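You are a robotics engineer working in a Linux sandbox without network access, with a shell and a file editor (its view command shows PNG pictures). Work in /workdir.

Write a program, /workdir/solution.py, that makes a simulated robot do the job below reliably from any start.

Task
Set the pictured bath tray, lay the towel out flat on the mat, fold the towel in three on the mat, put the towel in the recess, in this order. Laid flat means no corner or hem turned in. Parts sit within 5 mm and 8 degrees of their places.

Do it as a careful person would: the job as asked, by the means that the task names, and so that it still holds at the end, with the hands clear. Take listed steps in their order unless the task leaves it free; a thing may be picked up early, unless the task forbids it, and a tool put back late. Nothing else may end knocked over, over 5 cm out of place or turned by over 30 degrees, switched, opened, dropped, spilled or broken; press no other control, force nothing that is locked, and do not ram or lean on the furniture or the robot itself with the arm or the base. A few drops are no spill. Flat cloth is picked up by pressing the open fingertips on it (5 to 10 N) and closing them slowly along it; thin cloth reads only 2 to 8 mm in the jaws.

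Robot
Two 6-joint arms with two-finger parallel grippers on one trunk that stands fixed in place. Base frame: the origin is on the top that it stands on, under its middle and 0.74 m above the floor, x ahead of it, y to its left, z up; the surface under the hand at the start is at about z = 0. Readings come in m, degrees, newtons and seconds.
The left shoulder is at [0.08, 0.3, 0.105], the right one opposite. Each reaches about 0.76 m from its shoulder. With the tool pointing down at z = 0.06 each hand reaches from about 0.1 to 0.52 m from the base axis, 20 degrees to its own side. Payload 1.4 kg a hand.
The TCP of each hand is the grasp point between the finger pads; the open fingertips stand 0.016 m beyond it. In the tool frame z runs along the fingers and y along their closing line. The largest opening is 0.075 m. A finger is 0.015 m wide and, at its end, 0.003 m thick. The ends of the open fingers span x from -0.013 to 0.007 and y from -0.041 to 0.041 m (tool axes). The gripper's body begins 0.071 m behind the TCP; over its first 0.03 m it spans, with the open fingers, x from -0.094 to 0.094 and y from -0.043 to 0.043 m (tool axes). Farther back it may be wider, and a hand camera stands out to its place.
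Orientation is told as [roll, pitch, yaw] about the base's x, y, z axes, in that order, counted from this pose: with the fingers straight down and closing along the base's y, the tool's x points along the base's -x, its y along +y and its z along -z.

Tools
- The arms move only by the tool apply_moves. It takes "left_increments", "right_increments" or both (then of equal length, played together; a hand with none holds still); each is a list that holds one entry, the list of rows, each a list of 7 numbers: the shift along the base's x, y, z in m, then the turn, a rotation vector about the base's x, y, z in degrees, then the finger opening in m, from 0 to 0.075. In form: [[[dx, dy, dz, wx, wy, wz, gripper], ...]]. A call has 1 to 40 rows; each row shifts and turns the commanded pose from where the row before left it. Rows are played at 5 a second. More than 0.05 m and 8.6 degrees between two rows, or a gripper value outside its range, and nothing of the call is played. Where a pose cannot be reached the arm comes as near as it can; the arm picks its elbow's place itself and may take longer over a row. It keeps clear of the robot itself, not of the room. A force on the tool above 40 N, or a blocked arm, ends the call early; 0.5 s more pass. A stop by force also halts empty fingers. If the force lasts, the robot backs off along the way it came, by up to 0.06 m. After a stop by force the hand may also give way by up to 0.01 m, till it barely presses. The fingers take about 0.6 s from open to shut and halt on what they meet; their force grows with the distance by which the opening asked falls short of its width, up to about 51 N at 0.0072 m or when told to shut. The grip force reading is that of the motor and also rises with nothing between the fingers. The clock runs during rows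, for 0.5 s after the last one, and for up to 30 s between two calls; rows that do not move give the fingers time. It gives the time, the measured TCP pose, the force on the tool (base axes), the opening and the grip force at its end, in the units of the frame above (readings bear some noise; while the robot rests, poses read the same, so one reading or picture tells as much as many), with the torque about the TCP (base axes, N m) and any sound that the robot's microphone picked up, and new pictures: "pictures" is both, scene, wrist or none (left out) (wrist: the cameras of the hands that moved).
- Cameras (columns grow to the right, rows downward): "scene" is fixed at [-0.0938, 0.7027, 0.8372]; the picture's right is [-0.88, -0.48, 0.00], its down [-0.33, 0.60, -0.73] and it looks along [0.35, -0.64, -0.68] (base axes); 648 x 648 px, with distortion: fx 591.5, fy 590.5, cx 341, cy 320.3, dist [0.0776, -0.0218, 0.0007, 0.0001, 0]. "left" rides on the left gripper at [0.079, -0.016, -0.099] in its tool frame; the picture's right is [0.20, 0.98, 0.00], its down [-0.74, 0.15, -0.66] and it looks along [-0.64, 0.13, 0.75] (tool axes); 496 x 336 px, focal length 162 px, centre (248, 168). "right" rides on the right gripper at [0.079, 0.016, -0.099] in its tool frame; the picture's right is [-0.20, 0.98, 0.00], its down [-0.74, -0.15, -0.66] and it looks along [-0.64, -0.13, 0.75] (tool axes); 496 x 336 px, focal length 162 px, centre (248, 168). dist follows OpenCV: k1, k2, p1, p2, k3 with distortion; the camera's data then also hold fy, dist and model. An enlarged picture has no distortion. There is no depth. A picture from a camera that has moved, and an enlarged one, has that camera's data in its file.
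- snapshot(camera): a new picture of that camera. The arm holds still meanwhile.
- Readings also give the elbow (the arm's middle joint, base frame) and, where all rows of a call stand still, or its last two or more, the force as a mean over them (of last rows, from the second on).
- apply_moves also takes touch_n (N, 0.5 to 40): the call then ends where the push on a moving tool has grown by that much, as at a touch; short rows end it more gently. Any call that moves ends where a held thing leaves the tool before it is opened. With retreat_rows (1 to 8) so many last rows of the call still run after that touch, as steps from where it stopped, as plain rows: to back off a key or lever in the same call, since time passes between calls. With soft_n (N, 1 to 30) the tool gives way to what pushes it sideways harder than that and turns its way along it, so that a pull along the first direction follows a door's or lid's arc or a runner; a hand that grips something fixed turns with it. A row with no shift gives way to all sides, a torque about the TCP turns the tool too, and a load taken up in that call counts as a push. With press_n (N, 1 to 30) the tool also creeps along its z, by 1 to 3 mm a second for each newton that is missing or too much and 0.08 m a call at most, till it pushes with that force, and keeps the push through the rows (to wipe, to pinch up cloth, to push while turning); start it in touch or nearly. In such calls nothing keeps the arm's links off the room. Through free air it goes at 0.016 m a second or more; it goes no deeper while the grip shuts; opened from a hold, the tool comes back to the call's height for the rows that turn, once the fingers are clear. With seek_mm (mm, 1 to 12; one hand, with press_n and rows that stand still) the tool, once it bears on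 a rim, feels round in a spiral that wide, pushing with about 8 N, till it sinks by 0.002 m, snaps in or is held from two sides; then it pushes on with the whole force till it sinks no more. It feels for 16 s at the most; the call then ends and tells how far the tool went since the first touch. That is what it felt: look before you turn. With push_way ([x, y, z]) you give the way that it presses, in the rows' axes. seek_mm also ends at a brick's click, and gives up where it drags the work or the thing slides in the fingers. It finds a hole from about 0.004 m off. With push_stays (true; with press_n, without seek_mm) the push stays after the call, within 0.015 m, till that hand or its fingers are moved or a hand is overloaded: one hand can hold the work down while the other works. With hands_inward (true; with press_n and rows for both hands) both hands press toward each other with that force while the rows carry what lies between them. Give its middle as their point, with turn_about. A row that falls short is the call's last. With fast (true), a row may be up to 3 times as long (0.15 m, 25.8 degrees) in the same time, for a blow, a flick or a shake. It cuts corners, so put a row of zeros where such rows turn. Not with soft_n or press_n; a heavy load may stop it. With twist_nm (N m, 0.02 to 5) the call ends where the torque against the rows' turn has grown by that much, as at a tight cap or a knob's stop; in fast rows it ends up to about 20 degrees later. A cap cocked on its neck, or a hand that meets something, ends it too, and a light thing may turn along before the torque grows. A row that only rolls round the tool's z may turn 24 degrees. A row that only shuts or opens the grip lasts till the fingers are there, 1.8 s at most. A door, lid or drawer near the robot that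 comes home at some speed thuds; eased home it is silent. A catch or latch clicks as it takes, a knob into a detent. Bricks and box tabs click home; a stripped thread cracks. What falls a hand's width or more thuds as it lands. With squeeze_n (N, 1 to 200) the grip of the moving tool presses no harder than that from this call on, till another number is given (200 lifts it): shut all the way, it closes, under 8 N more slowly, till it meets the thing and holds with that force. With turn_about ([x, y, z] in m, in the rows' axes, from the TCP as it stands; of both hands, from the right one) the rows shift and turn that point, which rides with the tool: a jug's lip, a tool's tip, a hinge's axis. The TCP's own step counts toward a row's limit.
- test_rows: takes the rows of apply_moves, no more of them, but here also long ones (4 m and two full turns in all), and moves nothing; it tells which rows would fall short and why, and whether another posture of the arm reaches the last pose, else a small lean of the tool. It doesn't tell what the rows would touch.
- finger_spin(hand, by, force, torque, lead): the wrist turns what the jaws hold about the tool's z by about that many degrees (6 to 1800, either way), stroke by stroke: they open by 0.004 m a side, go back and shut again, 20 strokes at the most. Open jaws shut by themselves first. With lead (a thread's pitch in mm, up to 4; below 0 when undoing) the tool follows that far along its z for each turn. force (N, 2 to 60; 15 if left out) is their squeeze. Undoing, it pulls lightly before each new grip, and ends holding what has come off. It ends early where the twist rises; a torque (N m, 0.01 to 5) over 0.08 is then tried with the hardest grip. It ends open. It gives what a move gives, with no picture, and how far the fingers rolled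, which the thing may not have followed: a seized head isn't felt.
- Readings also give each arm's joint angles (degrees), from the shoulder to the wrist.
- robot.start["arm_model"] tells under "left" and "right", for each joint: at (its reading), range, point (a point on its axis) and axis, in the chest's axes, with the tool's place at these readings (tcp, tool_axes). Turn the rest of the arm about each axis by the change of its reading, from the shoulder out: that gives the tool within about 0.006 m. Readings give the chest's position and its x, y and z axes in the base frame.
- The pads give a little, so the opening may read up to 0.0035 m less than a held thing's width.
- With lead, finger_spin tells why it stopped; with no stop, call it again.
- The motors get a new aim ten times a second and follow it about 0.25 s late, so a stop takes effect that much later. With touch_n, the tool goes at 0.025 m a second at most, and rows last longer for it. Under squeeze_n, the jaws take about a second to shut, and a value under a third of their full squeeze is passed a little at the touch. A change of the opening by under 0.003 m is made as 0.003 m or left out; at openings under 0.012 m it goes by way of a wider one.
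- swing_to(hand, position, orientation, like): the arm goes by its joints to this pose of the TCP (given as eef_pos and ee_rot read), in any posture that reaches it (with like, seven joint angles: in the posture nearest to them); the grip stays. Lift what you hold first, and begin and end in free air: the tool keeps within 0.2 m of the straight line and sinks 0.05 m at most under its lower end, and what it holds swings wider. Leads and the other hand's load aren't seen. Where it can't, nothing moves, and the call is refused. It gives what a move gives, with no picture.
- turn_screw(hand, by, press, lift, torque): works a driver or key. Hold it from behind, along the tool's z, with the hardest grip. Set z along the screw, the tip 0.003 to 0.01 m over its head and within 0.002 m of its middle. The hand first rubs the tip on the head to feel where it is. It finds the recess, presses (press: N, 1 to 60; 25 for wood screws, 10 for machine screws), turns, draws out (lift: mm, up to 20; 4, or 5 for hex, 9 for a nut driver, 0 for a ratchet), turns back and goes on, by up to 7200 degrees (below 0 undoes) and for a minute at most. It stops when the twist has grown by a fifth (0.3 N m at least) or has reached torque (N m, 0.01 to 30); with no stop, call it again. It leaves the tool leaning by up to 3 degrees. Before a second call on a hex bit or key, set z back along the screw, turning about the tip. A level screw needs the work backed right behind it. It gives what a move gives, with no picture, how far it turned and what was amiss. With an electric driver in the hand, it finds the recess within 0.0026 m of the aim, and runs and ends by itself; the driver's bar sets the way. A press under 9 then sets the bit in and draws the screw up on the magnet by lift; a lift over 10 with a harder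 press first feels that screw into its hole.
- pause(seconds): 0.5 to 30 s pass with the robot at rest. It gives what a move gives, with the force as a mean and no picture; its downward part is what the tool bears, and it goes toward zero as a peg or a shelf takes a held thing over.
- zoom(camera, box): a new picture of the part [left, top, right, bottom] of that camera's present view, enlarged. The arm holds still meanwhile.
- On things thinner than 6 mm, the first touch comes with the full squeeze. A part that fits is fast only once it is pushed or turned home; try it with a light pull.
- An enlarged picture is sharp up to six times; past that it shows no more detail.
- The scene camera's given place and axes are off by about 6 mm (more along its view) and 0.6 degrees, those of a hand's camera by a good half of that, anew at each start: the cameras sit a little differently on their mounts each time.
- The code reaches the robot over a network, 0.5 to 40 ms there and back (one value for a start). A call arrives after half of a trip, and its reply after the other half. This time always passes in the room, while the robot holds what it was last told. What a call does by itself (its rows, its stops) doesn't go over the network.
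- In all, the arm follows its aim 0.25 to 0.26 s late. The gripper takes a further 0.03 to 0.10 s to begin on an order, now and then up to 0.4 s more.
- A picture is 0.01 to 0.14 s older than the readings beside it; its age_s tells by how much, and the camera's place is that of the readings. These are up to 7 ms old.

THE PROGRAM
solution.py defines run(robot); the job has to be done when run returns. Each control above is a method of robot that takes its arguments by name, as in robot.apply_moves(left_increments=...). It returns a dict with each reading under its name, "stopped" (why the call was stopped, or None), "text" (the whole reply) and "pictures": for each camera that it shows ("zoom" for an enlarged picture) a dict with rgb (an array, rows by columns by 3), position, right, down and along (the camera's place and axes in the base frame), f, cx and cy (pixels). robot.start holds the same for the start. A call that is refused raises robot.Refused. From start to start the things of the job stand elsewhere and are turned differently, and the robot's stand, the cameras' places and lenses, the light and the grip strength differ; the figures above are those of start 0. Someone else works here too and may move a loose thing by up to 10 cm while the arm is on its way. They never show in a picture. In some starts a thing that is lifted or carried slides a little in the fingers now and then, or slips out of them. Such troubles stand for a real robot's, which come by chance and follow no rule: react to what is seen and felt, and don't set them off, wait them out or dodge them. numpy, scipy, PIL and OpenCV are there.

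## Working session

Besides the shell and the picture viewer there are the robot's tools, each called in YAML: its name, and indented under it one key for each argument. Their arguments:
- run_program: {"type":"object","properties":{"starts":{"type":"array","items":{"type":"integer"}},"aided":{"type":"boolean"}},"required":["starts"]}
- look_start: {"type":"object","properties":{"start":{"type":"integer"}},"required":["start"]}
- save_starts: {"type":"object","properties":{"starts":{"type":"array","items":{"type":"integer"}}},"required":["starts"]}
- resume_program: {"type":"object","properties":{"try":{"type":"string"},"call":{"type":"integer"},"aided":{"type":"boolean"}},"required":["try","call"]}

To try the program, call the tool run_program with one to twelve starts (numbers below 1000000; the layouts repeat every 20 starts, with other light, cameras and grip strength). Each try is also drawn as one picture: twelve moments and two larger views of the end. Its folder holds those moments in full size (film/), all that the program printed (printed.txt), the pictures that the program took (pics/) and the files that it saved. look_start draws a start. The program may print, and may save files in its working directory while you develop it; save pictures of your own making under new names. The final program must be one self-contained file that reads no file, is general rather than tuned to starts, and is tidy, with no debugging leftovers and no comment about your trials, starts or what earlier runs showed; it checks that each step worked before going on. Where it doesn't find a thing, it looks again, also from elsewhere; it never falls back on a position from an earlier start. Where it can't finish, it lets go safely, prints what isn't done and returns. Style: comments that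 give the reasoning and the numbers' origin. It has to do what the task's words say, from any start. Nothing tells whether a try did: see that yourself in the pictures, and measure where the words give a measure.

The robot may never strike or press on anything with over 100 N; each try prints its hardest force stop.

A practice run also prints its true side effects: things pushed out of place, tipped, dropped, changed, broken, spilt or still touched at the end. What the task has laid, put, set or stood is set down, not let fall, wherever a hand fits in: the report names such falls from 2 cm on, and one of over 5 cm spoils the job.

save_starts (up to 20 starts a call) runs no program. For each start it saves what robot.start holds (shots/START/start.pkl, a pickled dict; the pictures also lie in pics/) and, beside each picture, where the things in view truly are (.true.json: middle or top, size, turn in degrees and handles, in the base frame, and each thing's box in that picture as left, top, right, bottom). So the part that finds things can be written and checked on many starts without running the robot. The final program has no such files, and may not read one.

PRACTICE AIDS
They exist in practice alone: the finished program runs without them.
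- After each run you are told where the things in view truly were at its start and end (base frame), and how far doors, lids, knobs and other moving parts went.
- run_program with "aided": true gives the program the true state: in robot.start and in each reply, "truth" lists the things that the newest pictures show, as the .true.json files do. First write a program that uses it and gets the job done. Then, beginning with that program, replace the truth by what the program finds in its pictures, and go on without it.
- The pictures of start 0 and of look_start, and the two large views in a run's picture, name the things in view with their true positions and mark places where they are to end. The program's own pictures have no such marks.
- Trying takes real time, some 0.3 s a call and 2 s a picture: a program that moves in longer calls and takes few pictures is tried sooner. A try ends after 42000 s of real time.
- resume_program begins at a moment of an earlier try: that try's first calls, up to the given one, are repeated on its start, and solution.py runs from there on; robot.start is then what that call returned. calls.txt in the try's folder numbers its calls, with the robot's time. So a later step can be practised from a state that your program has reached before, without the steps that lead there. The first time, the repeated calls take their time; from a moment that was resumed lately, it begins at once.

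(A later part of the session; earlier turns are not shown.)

```bash
cd /workdir; cat src/c_motion.py
```

```text
# ---------------------------------------------------------------- keeping clear

def ball_gaps(balls, others):
    return cdist(balls[:, :3], others[:, :3]) - others[:, 3] - balls[:, 3:]


class Room:
    """What the arms must keep clear of."""

    def __init__(self, survey):
        self.survey = survey
        self.things = {}  # the tray's parts by name, as far as they have been found
        self.strangers = np.zeros((0, 4))  # balls round whatever else stands about

    def clearance(self, balls, but=()):
        """The least gap between the balls and the room, leaving out the things named."""
        points, tray = balls[:, :3], self.survey.tray
        local = apply(inverse(tray), points)
        # The scene camera's post rises between the arms.
        gaps = [card_clearance(points, tray), WALL_X - local[:, 0],
                np.hypot(np.maximum(points[:, 0] - 0.05, 0), points[:, 1]) - 0.05]
        if "table" not in but:
            gaps.append(points[:, 2])
        if "tray" not in but:
            gaps.append(solid_distance(abs(local) - np.r_[TRAY_HALF, TRAY_TOP]))
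        least = (np.min(gaps, axis=0) - balls[:, 3]).min()
        low = balls[points[:, 2] - balls[:, 3] < 0.14]
        if len(low):
            reach = low[:, :3].min(axis=0) - 0.11, low[:, :3].max(axis=0) + 0.11
            for name, thing in self.things.items():
                if name not in but and (thing.middle > reach[0]).all() and (thing.middle < reach[1]).all():
                    least = min(least, (thing.distance(low[:, :3]) - low[:, 3]).min())
            strangers = self.strangers[((self.strangers[:, :3] > reach[0]) & (self.strangers[:, :3] < reach[1])).all(axis=1)]
            if len(strangers):
                least = min(least, ball_gaps(low, strangers).min())
        return float(least)


# ---------------------------------------------------------------- moving and looking

def paced(curves, step=0.035, turn=5.5 * DEG):
    """Paths of equal length along curves {arm: share -> posture}, easing in and out.

    The default steps leave room under a row's limits (0.05 m, 8.6 degrees) for the joints' lag."""
    def posture(curve, share):
        q = curve(share)
        if q is None:
            raise Trouble("a pose on the way is out of reach")
        return q

    shares, costs = np.linspace(0, 1, 13), np.full(12, 1e-6)
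    for arm, curve in curves.items():
        tools = [arm.chain(posture(curve, share))[0] for share in shares]
        costs = np.maximum(costs, [max(norm(b[:3, 3] - a[:3, 3]) / step, norm(rotvec(b[:3, :3] @ a[:3, :3].T)) / turn)
                                   for a, b in zip(tools, tools[1:])])
    count = math.ceil(costs.sum() + (1.5 if costs.sum() > 0.3 else 0))
    rows = np.arange(count) + 0.5
    speeds = np.minimum(1, np.minimum(rows / 1.2, (count - rows) / 1.8))
    shares = np.interp(np.cumsum(speeds) / speeds.sum(), np.r_[0, np.cumsum(costs)] / costs.sum(), shares)
    return {arm: [posture(curve, share) for share in shares] for arm, curve in curves.items()}


def straight(arm, goal, start=None):
    """The curve that takes the hand along a straight line."""
    start = arm.hand() if start is None else start
    return lambda share: arm.solve(between(start, goal, share), margin=0.0)


def tips_at(place, axes):
    """The pose with the middle of the fingertips at this place."""
    return pose(place - TIP * axes[:, 2], axes)


def tips_of(tool):
    return apply(tool, [0, 0, TIP])


def leaning(arm, tool):
    """The posture for a pose, with the fingers leant outward about their tips as far as reach needs."""
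    tips = tips_of(tool)

    def leant(angle):
        return arm.solve(tips_at(tips, rot(angle * level(arm.bearing(tips) - 90 * DEG)) @ tool[:3, :3]))

    enough = next((angle for angle in np.radians(np.arange(0, 90, 6)) if leant(angle) is not None), None)
    if enough is None:
        return None
    for step in np.radians([3, 1.5, 0.75, 0.4, 0.2, 0.1]):
        if enough >= step and leant(enough - step) is not None:
            enough -= step
    return leant(enough)


def by_joints(start, goal):
    return lambda share: start + share * (goal - start)


class Rig:
    """Both arms with their cameras, and what is known of the room."""

    def __init__(self, robot):
        self.robot = robot
        self.arms = self.left, self.right = [Arm(name, robot.start) for name in ("left", "right")]
        self.survey = self.room = None
        self.casts = {arm: [] for arm in self.arms}
        self.lookouts = {arm: self.list_lookouts(arm) for arm in self.arms}

    def other(self, arm):
        return self.left if arm is self.right else self.right

    def play(self, paths, grips=None, rest=0, **options):
        """Run paths {arm: postures}, with openings {arm: one a row}; returns why it stopped, or None."""
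        grips = {arm: list((grips or {}).get(arm, [arm.grip])) for arm in paths}
        count = max(len(rows) for rows in [*paths.values(), *grips.values()]) + rest
        commands = {arm: arm.aims(path) for arm, path in paths.items()}
        for arm in paths:
            commands[arm] += commands[arm][-1:] * (count + 1 - len(commands[arm]))
            grips[arm] += grips[arm][-1:] * (count - len(grips[arm]))
        row = 0
        while row < count:  # halve the rows that reversing joints have made too long
            steps = np.array([arm.rows(commands[arm][row:row + 2], [0])[0] for arm in paths])
            if max(np.linalg.norm(steps[:, :3], axis=1) / 0.049) < 1 > max(np.linalg.norm(steps[:, 3:6], axis=1) / 8.4):
                row += 1
                continue
            for arm in paths:
                commands[arm].insert(row + 1, (commands[arm][row] + commands[arm][row + 1]) / 2)
                grips[arm].insert(row, grips[arm][row])
            count += 1
        for first in range(0, count, 40):
            rows = {arm: arm.rows(commands[arm][first:first + 41], grips[arm][first:first + 40]) for arm in paths}
            before = {arm: arm.q for arm in paths}
            reply = self.robot.apply_moves(
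                **{arm.name + "_increments": [np.array(rows[arm]).tolist()] for arm in paths}, **options)
            for arm in self.arms:
                arm.read(reply)
            for arm in paths:
                arm.grip = rows[arm][-1][6]
                arm.anchor(before[arm], None if reply["stopped"] or "press_n" in options
                           else commands[arm][first:first + 41])
            if reply["stopped"]:
                return reply["stopped"]
        return None

    def move(self, paths, grips=None, rest=0, **options):
        """As `play`, for moves that nothing should stop."""
        stopped = self.play(paths, grips, rest, **options)
        if stopped:
            raise Trouble(f"a move was {stopped}")

    def set_grip(self, widths, rest=0, **options):
        self.move({arm: [] for arm in widths}, {arm: [width] for arm, width in widths.items()}, rest, **options)

    def slide(self, goals, step=0.035, rest=0):
        """Take the hands {arm: pose} there along straight lines."""
        self.move(paced({arm: straight(arm, goal) for arm, goal in goals.items()}, step), rest=rest)

    def settle(self, goals, within=0.001):
        """Work off what friction has left of the way to the poses."""
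        for _ in range(3):
            off = {arm: arm.solve(goal, margin=0.0) for arm, goal in goals.items()
                   if norm(arm.hand()[:3, 3] - goal[:3, 3]) > within}
            off = {arm: by_joints(arm.q, q) for arm, q in off.items() if q is not None}
            if off:
                self.move(paced(off), rest=1)

    def gap(self, arm, q, width=None, load=(), beside=None, near=()):
        """The arm's clearance in a posture, also from its own foot and the other arm.

        `load` are points that ride with the tool, `beside` is the other arm's posture, and
        `near` names what fingers and load are meant to come close to."""
        tool, other, links = arm.hand(q), self.other(arm), arm.links_as_balls(q)
        finger = FINGER_SKIN + [0, (arm.width if width is None else width) / 2, 0]
        fingers = as_balls(apply(tool, np.vstack([finger, finger * [1, -1, 1], *load])))
        body = np.vstack([as_balls(apply(tool, BODY_SKIN)), links])
        return min(self.room.clearance(fingers, near), self.room.clearance(body),
                   ball_gaps(np.vstack([fingers, body[:-8]]), arm.base).min(),
                   ball_gaps(np.vstack([fingers, body]), other.bulk(other.q if beside is None else beside)).min())

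    def route(self, arm, goal, **options):
        """Postures to pass on the way to a goal, and the least clearance on that way."""
        def leaning_back(q, angle):  # raises the hand and draws it in
            return q - [0, angle * DEG, 0, 0, 0, 0]

        # Near its ends a way cannot be clearer than the ends themselves.
        ends = [self.gap(arm, q, **options) for q in (arm.q, goal)]
        best = (-math.inf, None)
        for up, down in ((0, 0), (0, 12), (12, 0), (15, 15), (30, 30), (45, 45)):
            stops = [arm.q] + [leaning_back(arm.q, up)] * (up > 0) + [leaning_back(goal, down)] * (down > 0) + [goal]
            way = [a + share * (b - a) for a, b in zip(stops, stops[1:])
                   for share in np.linspace(0, 1, 2 + int(abs(b - a).max() / (4 * DEG)))]
            least = min(self.gap(arm, q, **options) for q in way)
            if least > best[0]:
                best = (least, stops)
            if least > min(0.025, min(ends) - 0.003):
                break
        return best[1], best[0] - min(0.0, *ends)

    def travel(self, arm, goal, grip=None, rest=0, **options):
        """Go to a posture through free air."""
        stops, least = self.route(arm, goal, width=max(arm.width, grip or 0), **options)
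        if least < -0.003:
            raise Trouble(f"the {arm.name} arm has no clear way")
        path = [q for a, b in zip(stops, stops[1:]) for q in paced({arm: by_joints(a, b)})[arm]]
        # The fingers wait till the hand has left whatever it stood over.
        self.move({arm: path}, None if grip is None else {arm: [arm.grip] * (len(path) // 2) + [grip] * 3}, rest)

    def travel_together(self, goals, grip=None):
        """Take one or both arms to postures {arm: goal}, at once where that way is clear."""
        if len(goals) == 2:
            paths = paced({arm: by_joints(arm.q, goal) for arm, goal in goals.items()})
            if all(self.gap(arm, q, FULL_OPEN, beside=beside) > 0.015
                   for arm in goals for q, beside in zip(paths[arm], paths[self.other(arm)])):
                return self.move(paths, None if grip is None else {arm: [grip] for arm in goals})
        for arm in sorted(goals, key=lambda arm: -self.route(arm, goals[arm])[1]):
            self.travel(arm, goals[arm], grip)

    def view(self, arm, picture):
        """A hand camera's picture, with both arms masked out."""
        view = View(picture, arm.camera(), self.casts[arm])
        for solid in hand_solids(arm.width):
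            view.hide(apply(arm.hand(), solid))
        other = self.other(arm)
        view.hide_balls(np.vstack([other.bulk(other.q), arm.links_as_balls(arm.q)[6:], other.base, arm.base]))
        return view

    def look(self, arm, covers=()):
        """A picture from where the hand is; if it shows tray or mat, it also feeds the calibration.

        `covers` are convex solids that may hide these, besides the room's things."""
        picture = self.robot.snapshot(camera=arm.name)["pictures"][arm.name]
        arm.read_pose(camera_pose(picture) @ inverse(arm.mount), arm.q)  # the arm may have crept on
        view = self.view(arm, picture)
        if self.survey:
            covers = [*covers, *(thing.corners() for thing in self.room.things.values())]
            view.frame, view.fitted = self.survey.locate(view.without(covers), arm, arm.q)
        return view

    def look_closer(self, arm, view, points):
        """An enlargement of the part of the last picture that holds these points."""
        pixels = view.project(points)
        low, high = pixels.min(axis=0), pixels.max(axis=0)
        size = view.size * np.clip(((high - low) / view.size).max(), 1 / 5, 1)
        corner = np.clip((low + high - size) / 2, 0, view.size - size)
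        reply = self.robot.zoom(camera=arm.name, box=[int(edge) for edge in (*corner, *(corner + size))])
        return self.view(arm, reply["pictures"]["zoom"]).at(view.frame)

    @staticmethod
    def list_lookouts(arm):
        """Postures with the hand above everything on the table, and their cameras' poses."""
        grid = itertools.product([0], (-25, -10, 5, 20, 35, 50), (40, 58, 76, 94, 112), (30, 55, 80),
                                 (40, 65, 90, 115, 140), (-110, -75, -40, 0, 40, 75, 110))
        postures = np.radians(list(grid))
        tools = np.array([arm.chain(q)[0] for q in postures])
        cameras = tools @ arm.mount
        keep = (np.minimum(tools[:, 2, 3], cameras[:, 2, 3]) > 0.145) & (cameras[:, 2, 2] < -0.3)
        return postures[keep], cameras[keep]

    def lookout(self, arm, points, distance, elevation, earlier=()):
        """The posture that best shows the points: from about this distance and elevation,
        from other sides than the earlier views, and without a long way to go."""
        postures, cameras = self.lookouts[arm]
        blank = View({"rgb": np.zeros((336, 496, 3)), "f": 162, "cx": 248, "cy": 168}, arm.mount)
        for solid in hand_solids(AJAR):
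            blank.hide(solid, 0.008)
        blank = blank.at(np.eye(4))
        options, scores = [], []
        for swing in arm.bearing(points.mean(axis=0)) + np.radians(np.arange(-60, 61, 15)):
            frames = pose(arm.foot, rot(swing * UP)) @ pose(-arm.foot) @ cameras
            sights = points - frames[:, None, :3, 3]
            ranges = np.linalg.norm(sights, axis=2)
            pixels = blank.project(sights @ frames[:, :3, :3])
            shown = blank.shows(pixels) * above(np.minimum(pixels, blank.size - pixels).min(axis=2), 14, 8)
            worth = shown * np.exp(-((np.arcsin(-sights[..., 2] / ranges) - elevation) / (35 * DEG)) ** 2
                                   - (np.log(ranges / distance) / 0.8) ** 2)
            novelty = 1.0
            for view in earlier:
                old = (points - view.eye) / np.linalg.norm(points - view.eye, axis=1, keepdims=True)
                parallax = np.linalg.norm(sights / ranges[..., None] - old, axis=2)
                novelty = np.where(view.shows(view.project(points)), 0.6 * np.minimum(novelty, parallax / 0.6 + 0.05), novelty)
            options.append(postures + [arm.signs[0] * swing, 0, 0, 0, 0, 0])
            scores.append((worth * novelty).mean(axis=1) * shown.mean(axis=1)
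                          * np.exp(-0.12 * abs(options[-1] - arm.q).max(axis=1)))
        options, scores, other = np.vstack(options), np.concatenate(scores), self.other(arm)
        best = (0.0, None)
        for k in np.argsort(-scores)[:400]:
            if scores[k] <= best[0]:
                break
            if self.gap(arm, options[k], FULL_OPEN) > 0.035:
                rays = points + np.linspace(0.1, 1, 12)[:, None, None] * (arm.camera(options[k])[:3, 3] - points)
                blocked = (card_clearance(rays, self.survey.tray) < 0).any(axis=0)
                arms = np.vstack([other.bulk(other.q), arm.links_as_balls(options[k])[6:]])
                blocked |= (ball_gaps(as_balls(rays.reshape(-1, 3)), arms) < 0.005).reshape(12, len(points), -1).any(axis=(0, 2))
                best = max(best, (scores[k] * (1 - blocked.mean()) ** 3, k), key=lambda entry: entry[0])
        if best[1] is None:
            raise Trouble(f"the {arm.name} arm has no place to look from")
        return options[best[1]]

    def look_at(self, arm, points, distance, elevation, earlier=()):
        self.travel(arm, self.lookout(arm, points, distance, elevation, earlier), AJAR, rest=1)
        return self.look(arm)


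# The cameras look down from 0.47 m in these postures (degrees), with the hands above the card.
OVERVIEW = {"left": (12, -10, 76, 80, 65, 110), "right": (45, -10, 76, 80, 115, -110)}


def find_workplace(rig):
    """Find tray and mat, and calibrate both arms against them."""
    rig.move(paced({arm: by_joints(arm.q, arm.q - np.radians([0, 25, 0, 0, 0, 0])) for arm in rig.arms}))
    views = []
    for outward_turn in (0, 30, 60):
        goals = {arm: np.radians(OVERVIEW[arm.name]) - [outward_turn * DEG, 0, 0, 0, 0, 0] for arm in rig.arms}
        rig.move(paced({arm: by_joints(arm.q, q) for arm, q in goals.items()}), rest=1)
        scene = rig.robot.snapshot(camera="scene")["pictures"]["scene"]
        views += [View(scene, camera_pose(scene))] + [rig.look(arm) for arm in rig.arms]
        tray = find_rectangle(views, like_wood, TRAY_HALF, TRAY_TOP)
        mat = find_rectangle(views, like_mat, np.full(2, MAT_HALF), 0.0)
        if tray is None or mat is None:
            continue
        survey = Survey(rig.arms, tray, mat)
        if any([survey.locate(view.at(arm.camera()), arm, arm.q)[1] for arm, view in zip(rig.arms, views[-2:])]):
            rig.survey, rig.room = survey, Room(survey)
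            return
    raise Trouble("tray and mat were not found")


def calibrate(rig, arm, points):
    """Look at points on tray or mat from three sides in working postures."""
    views = []
    for _ in range(6):
        views.append(rig.look_at(arm, points, 0.22, 55 * DEG, views))
        if sum(view.fitted for view in views) == 3:
            return
    raise Trouble(f"the {arm.name} camera does not recognise tray or mat")
```

```bash
cd /workdir; cat src/d_things.py; cat src/e_tray.py
```

```text
# ---------------------------------------------------------------- the tray's parts

def ring(half_x, half_y, corner, z, count=24):
    """Points round a rectangle with rounded corners, which is a circle where they meet."""
    turn = (np.arange(count) + 0.5) * 2 * math.pi / count
    ways = np.column_stack([np.cos(turn), np.sin(turn), 0 * turn])
    return np.sign(ways) * [half_x - corner, half_y - corner, 0] + corner * ways + z * UP


def along_outline(points, step):
    """Points at equal steps round a closed outline, and for each the index of its segment."""
    closed = np.vstack([points, points[:1]])
    lengths = np.r_[0, np.cumsum(np.linalg.norm(np.diff(closed, axis=0), axis=1))]
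    places = np.arange(step / 2, lengths[-1], step)
    return (np.column_stack([np.interp(places, lengths, axis) for axis in closed.T]),
            np.searchsorted(lengths, places) - 1)


class Thing:
    """A part of the tray: a stack of prisms, with its frame in the middle of its foot.

    Each piece is (half length, half width, corner radius, top bevel, bottom, top) in mm and its
    material. `mark` numbers the piece whose colour tells it best from everything else."""

    def __init__(self, name, pieces, mark=0):
        self.name, self.frame = name, None
        self.sizes = np.array([piece[:-1] for piece in pieces]) / 1000
        self.materials = [piece[-1] for piece in pieces]
        self.half, self.height = self.sizes[0, :2], self.sizes[-1, -1]
        self.round = self.sizes[0, 0] == self.sizes[0, 2]
        self.levels = self.sizes[:, 4:].mean(axis=1)
        self.mark, self.mark_material = self.levels[mark] * UP, self.materials[mark]
        self.hulls = [np.vstack([ring(x - inset, y - inset, corner - inset, z) for inset, z in
                                 ((0, low), (0, high - 1.5 * bevel), (bevel, high))])
                      for x, y, corner, bevel, low, high in self.sizes]
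        self.skin = np.vstack([along_outline(ring(*self.sizes[0, :3], z), 0.012)[0]
                               for z in np.linspace(0, self.height, 2 + int(self.height / 0.025))])

    @property
    def middle(self):
        return apply(self.frame, self.height / 2 * UP)

    def corners(self, frame=None):
        return apply(self.frame if frame is None else frame, np.vstack(self.hulls))

    def distance(self, points):
        local = apply(inverse(self.frame), points)
        x, y, corner = self.sizes[0, :3]
        return solid_distance(np.stack([solid_distance(abs(local[..., :2]) - [x - corner, y - corner]) - corner,
                                        abs(local[..., 2] - self.height / 2) - self.height / 2], axis=-1))

    def pieces_in(self, view, frame):
        """For each piece, from the farthest to the nearest: its number and its outline in 3D and in pixels."""
        pieces = []
        for k in np.argsort(-abs(self.levels - apply(inverse(frame), view.eye)[2])):
            pixels = view.project(apply(frame, self.hulls[k])).astype(np.float32)
            order = cv2.convexHull(pixels, returnPoints=False)[:, 0]
            pieces.append((k, self.hulls[k][order], pixels[order]))
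        return pieces

    def match(self, frame, views):
        """How well the pictures show it at this pose (1 at best, about 0 for nothing), and how
        many of them show the place. Its pieces must have their colours, and a halo must not."""
        score = weights = shown = 0.0
        middle = apply(frame, self.height / 2 * UP)
        for view in views:
            if view.depth(middle) < 0.02 + self.height / 2:
                continue
            pieces = self.pieces_in(view, frame)
            halo = int(np.clip(0.008 * view.focal[0] / view.depth(middle), 3, 12))
            pixels = np.vstack([outline for _, _, outline in pieces])
            low = np.clip(pixels.min(axis=0) - halo - 1, 0, view.size).astype(int)
            high = np.clip(pixels.max(axis=0) + halo + 2, 0, view.size).astype(int)
            if (high - low).min() < 2:
                continue
            window = np.s_[low[1]:high[1], low[0]:high[0]]
            drawn, clear = np.zeros((high - low)[::-1], np.uint8), view.hidden[window] < 0.1
            for k, _, outline in pieces:
                cv2.fillConvexPoly(drawn, np.round((outline - low - 0.5) * 4).astype(np.int32), int(k) + 1, shift=2)
            share = np.sum((drawn > 0) & clear) / max(cv2.contourArea(cv2.convexHull(pixels)), 1)
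            shown += min(share, 1)
            for likeness in set(self.materials):
                own = np.array([False] + [material is likeness for material in self.materials])[drawn]
                around = cv2.dilate(own.astype(np.uint8), np.ones((3, 3)), iterations=halo) * (drawn == 0) * clear
                colours, area = view.looks(likeness)[window], np.sum(own & clear)
                weight = min(share, 1) * area / (area + 25)
                inside = colours[own & clear].sum() / max(area, 1)
                if likeness is like_pale:  # the table is pale too, so this can only speak against it
                    score += 0.6 * weight * min(inside - 0.7, 0)
                else:
                    score += weight * (inside - 0.7 * np.sum(colours * around) / max(around.sum(), 1))
                    weights += weight
        return score / max(weights, 0.5), shown

    def edges(self, view, frame_of, x):
        """The visible outlines of its pieces, as `fit_edges` wants them."""
        frame = frame_of(x)
        pieces = self.pieces_in(view, frame)
        scale = view.focal[0] / view.depth(apply(frame, self.height / 2 * UP))
        points, normals, kinds = [], [], []
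        for i, (k, outline, pixels) in enumerate(pieces):
            samples, segments = along_outline(outline, max(2.5 / scale, 0.002))
            ways = (np.roll(pixels, -1, axis=0) - pixels)[segments]
            free = [all(cv2.pointPolygonTest(nearer, tuple(map(float, pixel)), True) < -1.5
                        for _, _, nearer in pieces[i + 1:]) for pixel in view.project(apply(frame, samples))]
            points.append(samples[free])
            normals.append((ways[:, ::-1] * [1, -1] / (np.linalg.norm(ways, axis=1, keepdims=True) + 1e-9))[free])
            kinds += [material_ends(self.materials[k])] * sum(free)
        points = np.vstack(points)
        return (view, lambda x: view.project(apply(frame_of(x), points)), np.vstack(normals), np.array(kinds),
                view.focal[0] / np.maximum(view.depth(apply(frame, points)), 0.03))

    def fit(self, frame, views, sigma, axes=None):
        """Its pose fitted to its outlines, and the share of them that was found.

        sigma: how far it may be shifted along and turned about each of `axes` (else the base's)."""
        axes = np.eye(3) if axes is None else axes
        middle = frame @ pose(self.height / 2 * UP)

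        def frame_of(x):
            return nudged(middle, np.r_[axes @ x[:3], axes @ x[3:]]) @ pose(-self.height / 2 * UP)

        views = [view for view in views if view.depth(self.corners(frame)).min() > 0.02]
        x, _, seen, found = fit_edges(lambda x: [self.edges(view, frame_of, x) for view in views],
                                      np.diag(np.square(sigma)))
        return frame_of(x), found / max(seen, 15)

    def confirm(self, frame, views):
        """Its pose refitted as it rests on something level, and a score that nears 2 when colours
        and outlines both agree. The other things and the backgrounds stay under 1."""
        frame, share = self.fit(frame, views, [0.004, 0.004, 0.0007, 0.003, 0.003, 7 * DEG])
        return frame, self.match(frame, views)[0] + share

    def search(self, views, spots, fallen=False):
        """Its best pose, upright or on its side, with its mark over one of these spots; and the score."""
        if fallen:
            turns = [rot(yaw * DEG * UP) @ rot([90 * DEG, 0, 0]) for yaw in range(0, 360, 20)]
        else:
            turns = [rot(yaw * DEG * UP) for yaw in ([0] if self.round else range(0, 180, 20))]
        marks = spots + (self.half[1] if fallen else self.mark[2]) * UP
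        votes, voters = 0.0, 0.3
        for view in views:
            pixels = view.project(marks[:, None] + 0.007 * BALL[::3])
            shown = view.shows(pixels) & (view.depth(marks) > 0.02)[:, None]
            votes = votes + (shown * view.sample(pixels, view.looks(self.mark_material))).mean(axis=1)
            voters = voters + shown.mean(axis=1)
        votes, found = votes / voters, []
        while len(found) < 20 and (votes.max() > 0.25 or not found):
            mark = marks[votes.argmax()]
            votes = np.where(np.linalg.norm(marks - mark, axis=1) < 0.028, -1, votes)
            found.append(self.climb([pose(mark - turn @ self.mark, turn) for turn in turns], views, 0.008))
        found = [self.climb([frame], views, 0.003)[0] for frame, _ in sorted(found, key=lambda entry: -entry[1])[:4]]
        return max((self.confirm(frame, views) for frame in found), key=lambda entry: entry[1])

    def climb(self, frames, views, step, axes=None):
        """From the best of these poses, shift it along the first two axes (else the base's) and
        turn it about the third for as long as the match gets better."""
        first, second, third = (np.eye(3) if axes is None else axes).T
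        best = (frames[0], -math.inf)
        for _ in range(7):
            better = max(((frame, self.match(frame, views)[0]) for frame in frames), key=lambda entry: entry[1])
            if better[1] <= best[1]:
                break
            best, mark = better, apply(better[0], self.mark)
            frames = [shifted(best[0], step * way) for way in (first, -first, second, -second)]
            if not self.round or abs(best[0][:3, 2] @ third) < 0.5:
                frames += [pose(mark, rot(side * 25 * step * third)) @ pose(-mark) @ best[0] for side in (-1, 1)]
        return best


def bottle(name, body, mark):
    # The white bottle's label shows only by its orange rims, whose inner edges lie 1 mm inside it.
    low, high = (19.7, 41.5) if body is like_pale else (18.7, 43)
    return Thing(name, [(15, 15, 15, 0, 0, low, body), (15, 15, 15, 0, low, high, like_pale),
                        (15, 15, 15, 3, high, 71, body), (12, 12, 12, 1.4, 71, 88, like_black)], mark)


def tray_parts():
    """The parts in the order of the card. Sizes and colours were taken from enlarged pictures."""
    return [bottle("mouthwash", like_teal, 2), bottle("lotion", like_pale, 3), bottle("bath oil", like_purple, 2),
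            Thing("tub", [(20, 20, 20, 0, 0, 24.5, like_card), (20, 20, 20, 0, 24.5, 54.5, like_pale),
                          (20, 20, 20, 0, 54.5, 65.5, like_card), (18.3, 18.3, 18.3, 0, 65.5, 74, like_card),
                          (16, 16, 16, 0, 74, 76, like_pale)], 2),
            Thing("lid", [(20.5, 20.5, 20.5, 0.5, 0, 18, like_green)]),
            Thing("dish", [(36, 25, 6, 0.5, 0, 18, like_slate)]),
            Thing("soap", [(27.5, 17.5, 5, 1.6, 0, 21, like_soap)])]


def find_strangers(views, spots, room):
    """Balls round whatever else stands on these spots: what looks colourful from every side.

    White caps and labels pass for table, so a tall thing is taken to be as tall as a bottle."""
    known = [thing.corners() for thing in room.things.values()]
    known.append(apply(room.survey.tray, box_corners(*np.outer(TRAY_HALF, (-1, 1)), (0, TRAY_TOP))))
    views = [view.without(known) for view in views]
    balls = []
    for z, heights in ((0.01, [0.008]), (0.05, [0.03, 0.055, 0.078])):
        points, colourful, witnesses = spots + z * UP, True, 0
        for view in views:
            pixels = view.project(points)
            behind = apply(inverse(room.survey.tray), view.on_plane(pixels, 0.0))
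            shown = view.shows(pixels) & (view.depth(points) > 0.03) & (behind[:, 0] < WALL_X - 0.02)
            colourful = colourful & (~shown | (view.sample(pixels, view.looks(like_clutter)) > 0.3))
            witnesses = witnesses + shown
        points = points[colourful & (witnesses >= 2) & (card_clearance(points, room.survey.tray) > 0.02)]
        for thing in room.things.values():
            points = points[thing.distance(points) > 0.012]
        cells, counts = np.unique(np.round(points[:, :2] / 0.012), axis=0, return_counts=True)
        balls += [[*(0.012 * cell), height, 0.013] for cell in cells[counts > 2] for height in heights]
    return np.array(balls).reshape(-1, 4)


# ---------------------------------------------------------------- setting the tray

SURE = 0.85  # a score of `Thing.confirm` that the right thing nearly always passes
SQUEEZE = 12  # newtons: many times any part's weight, and gentle enough for the card tub
HOLE_FLOOR, POCKET_FLOOR, DISH_FLOOR, TUB_SHOULDER = 0.006, 0.016, 0.008, 0.064
# How high above its foot each part is held: the tall ones at the TCP, the flat ones at the
# fingertips, which then stay above the table and above the rim of what receives them.
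HOLD_HEIGHT = {"mouthwash": 0.052, "lotion": 0.052, "bath oil": 0.052, "tub": 0.046,
               "lid": 0.004, "dish": 0.008, "soap": 0.008}

Reach = collections.namedtuple("Reach", "cost tool hover opening")


def holds(thing):
    """Ways to hold a part, grouped by what stays the same when it is turned into its place.

    Each is the tool's pose in the part's frame; the fingers lean only about their closing line."""
    groups = {}
    for spin in range(0, 360, 12 if thing.round else 90):
        across = 0 if thing.round else spin % 180
        width = 2 * thing.half[1 if across == 0 else 0]
        for tilt in range(-56, 57, 7) if width < 0.06 else ():
            axes = tool_axes(spin * DEG, tilt * DEG)
            pad = [0, 0, 0] if thing.height > 0.04 else [0.006 * np.clip(tilt / 14, -1, 1), 0, TIP]
            groups.setdefault((tilt, width), []).append(pose(HOLD_HEIGHT[thing.name] * UP - axes @ pad, axes))
    return groups


def strain(arm, q):
    """A cost for postures near a joint's limit or with the wrist turned far."""
    margins = np.minimum(q - arm.limits[:, 0], arm.limits[:, 1] - q)
    margins[2] = q[2] - 28 * DEG
    return float(np.maximum(1 - margins / (15 * DEG), 0).sum() + abs(q[4] - 90 * DEG) / 3 + abs(q[5]) / 8)


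class TraySetter:
    """Finds the loose parts and puts each into its place with the arm on the tray's side."""

    def __init__(self, rig):
        self.rig, self.room = rig, rig.room
        self.arm = min(rig.arms, key=lambda arm: norm(arm.foot[:2] - rig.survey.tray[:2, 3]))
        self.parts = {thing.name: thing for thing in tray_parts()}
        self.placed = []

    def seat(self, thing):
        """Where a part belongs, the height of the rim round that place, and what it rests on."""
        tray = self.rig.survey.tray
        if thing.name in HOLE_X:
            return tray @ pose([HOLE_X[thing.name], ROW_Y, HOLE_FLOOR]), TRAY_TOP, "tray"
        if thing.name == "dish":
            return tray @ flat_pose(POCKET_X, ROW_Y, 90 * DEG, POCKET_FLOOR), TRAY_TOP, "tray"
        base, floor = (self.parts["tub"], TUB_SHOULDER) if thing.name == "lid" else (self.parts["dish"], DISH_FLOOR)
        x, y, z = base.frame[:3, 3]
        return flat_pose(x, y, heading(base.frame[:3, 0]), z + floor), z + base.height, base.name

    # -- finding

    def spots(self, wide):
        """Where loose parts may be: beside the tray, or else anywhere within the arm's reach."""
        tray, arm = self.rig.survey.tray, self.arm
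        spots = apply(tray, table_grid((-0.36, 0.36), (-0.6, 0.3) if wide else (-0.44, -0.135), 0.006).reshape(-1, 3))
        local, from_foot = apply(inverse(tray), spots), spots[:, :2] - arm.foot[:2]
        on_tray = (abs(local[:, :2]) < TRAY_HALF).all(axis=1)
        in_recess = (abs(local[:, :2] - [0, RECESS_Y]) < RECESS_HALF).all(axis=1)
        spots[:, 2] = np.select([in_recess, on_tray], [RECESS_FLOOR, TRAY_TOP])
        on_foot_plate = (abs(from_foot) < [0.06, 0.115]).all(axis=1)
        return spots[~on_foot_plate & (np.linalg.norm(from_foot, axis=1) < 0.72) & (card_clearance(spots, tray) > 0.01)]

    def take_stock(self, wanted):
        """Find the parts that are still loose, from new sides and farther round till `wanted` is sure."""
        loose = [name for name in ("lid", "mouthwash", "bath oil", "tub", "lotion", "soap", "dish")
                 if name not in self.placed]  # the most distinct ones first
        views = []
        for count in range(1, 9):
            spots = self.spots(wide=count > 4)
            views.append(self.rig.look_at(self.arm, spots[::len(spots) // 70], 0.35, 70 * DEG, views[-4:]))
            if count < 3:
                continue
            found = {name: self.parts[name] for name in self.placed}
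            for thing in (self.parts[name] for name in loose):
                rest = [view.without([other.corners() for other in found.values()]) for view in views[-4:]]
                free = spots[np.all([other.distance(spots) > 0.012 for other in found.values()] + [spots[:, 2] > -1], axis=0)]
                frame, score = thing.search(rest, free)
                if score < SURE and thing.height > 0.04:
                    frame, score = max((frame, score), thing.search(rest, free, fallen=True), key=lambda entry: entry[1])
                note('stock', count, thing.name, round(score, 2), err(self.rig, thing, frame))
                if score > SURE:
                    thing.frame, found[thing.name] = frame, thing
            self.room.things = found
            self.room.strangers = find_strangers(views[-4:], self.spots(wide=True), self.room)
            if len(found) == len(self.parts) or (wanted.name in found and count > 3):
                return
        raise Trouble(f"the {wanted.name} was not found")

    def inspect(self, thing, frame):
        """A whole and an enlarged picture of a part at about this pose; the rest is masked in the second."""
        view = self.rig.look(self.arm, [thing.corners(frame)])
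        close = self.rig.look_closer(self.arm, view, (thing.corners(frame)[::5, None] + 0.018 * BALL[::5]).reshape(-1, 3))
        distance = norm(apply(frame, thing.height / 2 * UP) - view.eye)
        return view, close.without([other.corners() for other in self.room.things.values()
                                    if other is not thing and norm(other.middle - view.eye) < distance - 0.03])

    def others_moved(self, view, thing):
        """Whether a loose part is missing from a place that the picture shows well."""
        for other in self.room.things.values():
            if other is not thing and other.name not in self.placed and norm(other.middle - view.eye) < 0.4:
                clear = view.without([each.corners() for each in self.room.things.values() if each is not other])
                score, shown = other.match(other.frame, [clear])
                if shown > 0.8 and other.climb([other.frame], [clear], 0.004)[1] < 0.12:
                    note('moved?', other.name, score, err(self.rig, other, other.frame))
                    return True
        return False

    # -- planning

    def reach(self, thing, frame, hold, width, near, inserting=False):
        """The best straight way between a hover and a hold on a part at this pose, or None."""
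        rig, arm, tool = self.rig, self.arm, frame @ hold
        q = arm.solve(tool, 4 * DEG)
        if q is None or abs(tool[2, 1]) > 0.15 or (inserting and arm.solve(shifted(tool, 0.035 * UP)) is None):
            return None
        load = [apply(inverse(hold), thing.skin)]
        rise = max(thing.corners(frame)[:, 2].max() + 0.02 - tips_of(tool)[2], 0.06)
        best = None
        for back in (UP, UP - tool[:3, 2], -tool[:3, 2])[:1 if tool[2, 2] < -0.99 else 3]:
            hover = shifted(tool, rise * back / max(back[2], 0.3))
            way = [arm.solve(between(tool, hover, share)) for share in (0, 0.35, 0.7, 1)]
            if any(q is None for q in way):
                continue
            for slack in (0.016, 0.009) if inserting else (0.03, 0.018):
                opening = min(width + slack, FULL_OPEN)
                gap = min(rig.gap(arm, q, opening, load, near=(*near, thing.name)) for q in way)
                cost = (strain(arm, way[0]) + strain(arm, way[-1])) / 2 + 0.3 * (back is not UP)
                cost += 2.5 * max(1 - gap / 0.018, 0) ** 2 + 0.4 * (slack in (0.009, 0.018))
                if gap > 0.002 and (best is None or cost < best.cost):
                    best = Reach(cost, tool, hover, opening)
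                if gap > 0.015:
                    return best
        return best

    def best_reach(self, thing, options, width, near, inserting=False):
        """The cheapest reach among (pose of the part, hold) options; the least strained are tried first."""
        postures = [(self.arm.solve(frame @ hold, 4 * DEG), frame, hold) for frame, hold in options]
        ranked = sorted(((strain(self.arm, q), frame, hold) for q, frame, hold in postures if q is not None),
                        key=lambda entry: entry[0])
        best = None
        for least, frame, hold in ranked:
            if best and least > best.cost:
                break
            reach = self.reach(thing, frame, hold, width, near, inserting)
            if reach and (best is None or reach.cost < best.cost):
                best = reach
        return best

    def plan_setting(self, thing, hold, width, goal, support):
        turns = np.radians(range(0, 360, 12 if thing.round else 180))
        return self.best_reach(thing, [(goal @ flat_pose(0, 0, turn), hold) for turn in turns],
                               width, ("table", "tray", support), inserting=True)

    def plan_picking(self, thing, goal, support):
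        """The best reach for the part among those that can also set it down at the goal, and its width."""
        near = ("table",) if thing.corners()[:, 2].min() < 0.003 else ("table", "tray", "tub", "dish")
        best = (math.inf, None, None)
        for (tilt, width), group in sorted(holds(thing).items(), key=lambda entry: abs(entry[0][0])):
            cost = abs(tilt) / 45 + 0.5 * (width > 2 * thing.half[1])
            picking = cost < best[0] and self.best_reach(thing, [(thing.frame, hold) for hold in group], width, near)
            if picking and cost + picking.cost < best[0]:
                setting = self.plan_setting(thing, group[0], width, goal, support)
                if setting and cost + picking.cost + setting.cost < best[0]:
                    best = (cost + picking.cost + setting.cost, picking, width)
        return best[1:]

    # -- doing

    def pick(self, thing, goal, support):
        """Take a part, after a last look from above it. Returns the hold, or None if it was not there."""
        rig, arm = self.rig, self.arm
        for _ in range(3):
            reach, width = self.plan_picking(thing, goal, support)
            if reach is None:
                raise Trouble(f"the {thing.name} is out of reach")
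            note('pick plan', thing.name, round(reach.cost, 1), 'tilt', round(math.asin(-reach.tool[2, 0]) / DEG), reach.opening)
            rig.travel(arm, arm.solve(reach.hover), reach.opening, rest=1)
            view, close = self.inspect(thing, thing.frame)
            frame, score = thing.confirm(thing.climb([thing.frame], [close], 0.003)[0], [close])
            note('last look', view.fitted, round(score, 2), err(rig, thing, frame))
            if score < 0.8 * SURE or self.others_moved(view, thing):
                return None
            change, thing.frame = frame @ inverse(thing.frame), frame
            if thing.round and frame[2, 2] > 0.9:  # its turn means nothing
                change = pose(frame[:3, 3] - (inverse(change) @ frame)[:3, 3])
            tool, hover = change @ reach.tool, change @ reach.hover
            if norm(tool[:3, 3] - reach.tool[:3, 3]) < 0.012:
                break
        # The picture tells where the hand truly is; the moves are made relative to that.
        local = arm.camera() @ inverse(view.frame)
        tool, hover = local @ tool, local @ hover
        rig.slide({arm: between(hover, tool, 0.25)})
        rig.slide({arm: tool}, step=0.018)
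        rig.settle({arm: tool}, 0.0015)
        rig.set_grip({arm: 0.0}, rest=2, squeeze_n=SQUEEZE)
        held = inverse(arm.hand()) @ local @ thing.frame
        note('gripped', arm.width, width, err(rig, thing, thing.frame))
        del self.room.things[thing.name]
        lifted = between(tool, hover, min(1.0, 0.04 / (hover[2, 3] - tool[2, 3])))
        if abs(arm.width - width) < 0.006:
            rig.play(paced({arm: straight(arm, lifted)}, 0.02))
        if abs(arm.width - width) < 0.006:
            return held, width
        self.let_go(reach.opening, hover)
        return None

    def let_go(self, opening, hover):
        self.rig.set_grip({self.arm: opening}, rest=1)
        self.rig.slide({self.arm: hover}, step=0.022)

    def measure_held(self, thing, held, width):
        """The part's pose in the hand, and what turns a true pose into one for the arm's model."""
        arm = self.arm
        if abs(arm.width - width) > 0.006:
            return None, None
        view, close = self.inspect(thing, arm.hand() @ held)
        local = arm.camera() @ inverse(view.frame)
        hand = inverse(local) @ arm.hand()
        # Between flat pads it can only slide along them and turn about the closing line.
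        axes = hand[:3, :3][:, [0, 2, 1]]
        frame = thing.climb([hand @ held], [close], 0.003, axes)[0]
        frame, share = thing.fit(frame, [close], [0.003, 0.003, 0.0015, 1.5 * DEG, 1.5 * DEG, 4 * DEG], axes)
        score = share + thing.match(frame, [close])[0]
        note('held', view.fitted, round(score, 2), 'slid', ((inverse(hand) @ frame - held)[:3, 3] * 1000).round(1),
             'at', (frame[:3, 3] * 1000).round(1), err(self.rig, thing, frame))
        if score < 0.6 * SURE:
            return held, local
        thing.frame = frame
        return inverse(hand) @ frame, local

    def set_down(self, thing, held, width, goal, rim, support):
        """Carry the held part to its place and lower it in. Returns whether it was let go there."""
        rig, arm = self.rig, self.arm
        depth = rim - goal[2, 3]
        reach = None
        for _ in range(4):
            held, local = self.measure_held(thing, held, width)
            if held is None:
                return False
            off = reach and reach.tool @ held @ inverse(goal)
            if reach is None or norm(apply(off, goal[:3, 3]) - goal[:3, 3]) > 0.008 or off[2, 2] < math.cos(6 * DEG):
                reach = self.plan_setting(thing, inverse(held), width, goal, support)
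                if reach is None:
                    raise Trouble(f"the place of the {thing.name} is out of reach")
                turn = heading((inverse(goal) @ reach.tool @ held)[:3, 0])
                goal = goal @ flat_pose(0, 0, turn if thing.round else math.pi * round(turn / math.pi))
                stops, _ = rig.route(arm, arm.solve(shifted(reach.tool, (depth + 0.014) * UP)),
                                     load=[apply(held, thing.skin)], near=("table",))
                rig.play({arm: [q for a, b in zip(stops, stops[1:]) for q in paced({arm: by_joints(a, b)}, 0.028)[arm]]}, rest=1)
                continue
            tool = local @ goal @ inverse(held)
            rig.slide({arm: shifted(tool, (depth + 0.004) * UP)}, step=0.01)
            rig.settle({arm: shifted(tool, (depth + 0.004) * UP)}, 0.0007)
            held, local = self.measure_held(thing, held, width)
            if held is None:
                return False
            tool = local @ goal @ inverse(held)
            note('over', (thing.frame[:3, 3] - goal[:3, 3]) * 1000)
            rig.settle({arm: shifted(tool, (depth + 0.003) * UP)}, 0.0012)
            rig.play(paced({arm: straight(arm, shifted(tool, -0.002 * UP))}, 0.006), rest=1)
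            held, local = self.measure_held(thing, held, width)
            if held is None:
                return False
            note('in', (thing.frame[:3, 3] - goal[:3, 3]) * 1000, LOG[-3][2].get('right_ft_force'))
            if thing.frame[2, 3] > rim - 0.3 * depth:
                rig.play({arm: []}, rest=3, press_n=8, seek_mm=4, push_way=[0, 0, -1])
                note('seek', LOG[-1][2]['text'][:300])
                held, local = self.measure_held(thing, held, width)
            self.let_go(reach.opening, shifted(arm.hand(), reach.hover[:3, 3] - reach.tool[:3, 3]))
            return True
        raise Trouble(f"the {thing.name} keeps sliding in the fingers")

    def check(self, thing, goal):
        """Whether the part now sits in its place."""
        _, close = self.inspect(thing, goal)
        frame, share = thing.fit(goal, [close], [0.0015, 0.0015, 0.004, 2 * DEG, 2 * DEG, 3 * DEG])
        score = share + thing.match(frame, [close])[0]
        note('CHECK', thing.name, round(score, 2), ((frame[:3, 3] - goal[:3, 3]) * 1000).round(1), err(self.rig, thing, frame), TRUTH[NAMES[thing.name]])
        thing.frame = frame
        self.room.things[thing.name] = thing
        return score > 0.6 * SURE and norm(frame[:3, 3] - goal[:3, 3]) < 0.008

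    def put(self, thing):
        for attempt in range(4):
            if attempt or thing.name not in self.room.things:
                self.take_stock(thing)
            goal, rim, support = self.seat(thing)
            picked = self.pick(thing, goal, support)
            if picked and self.set_down(thing, *picked, goal, rim, support) and self.check(thing, goal):
                self.placed.append(thing.name)
                return
        raise Trouble(f"the {thing.name} could not be put in its place")
```

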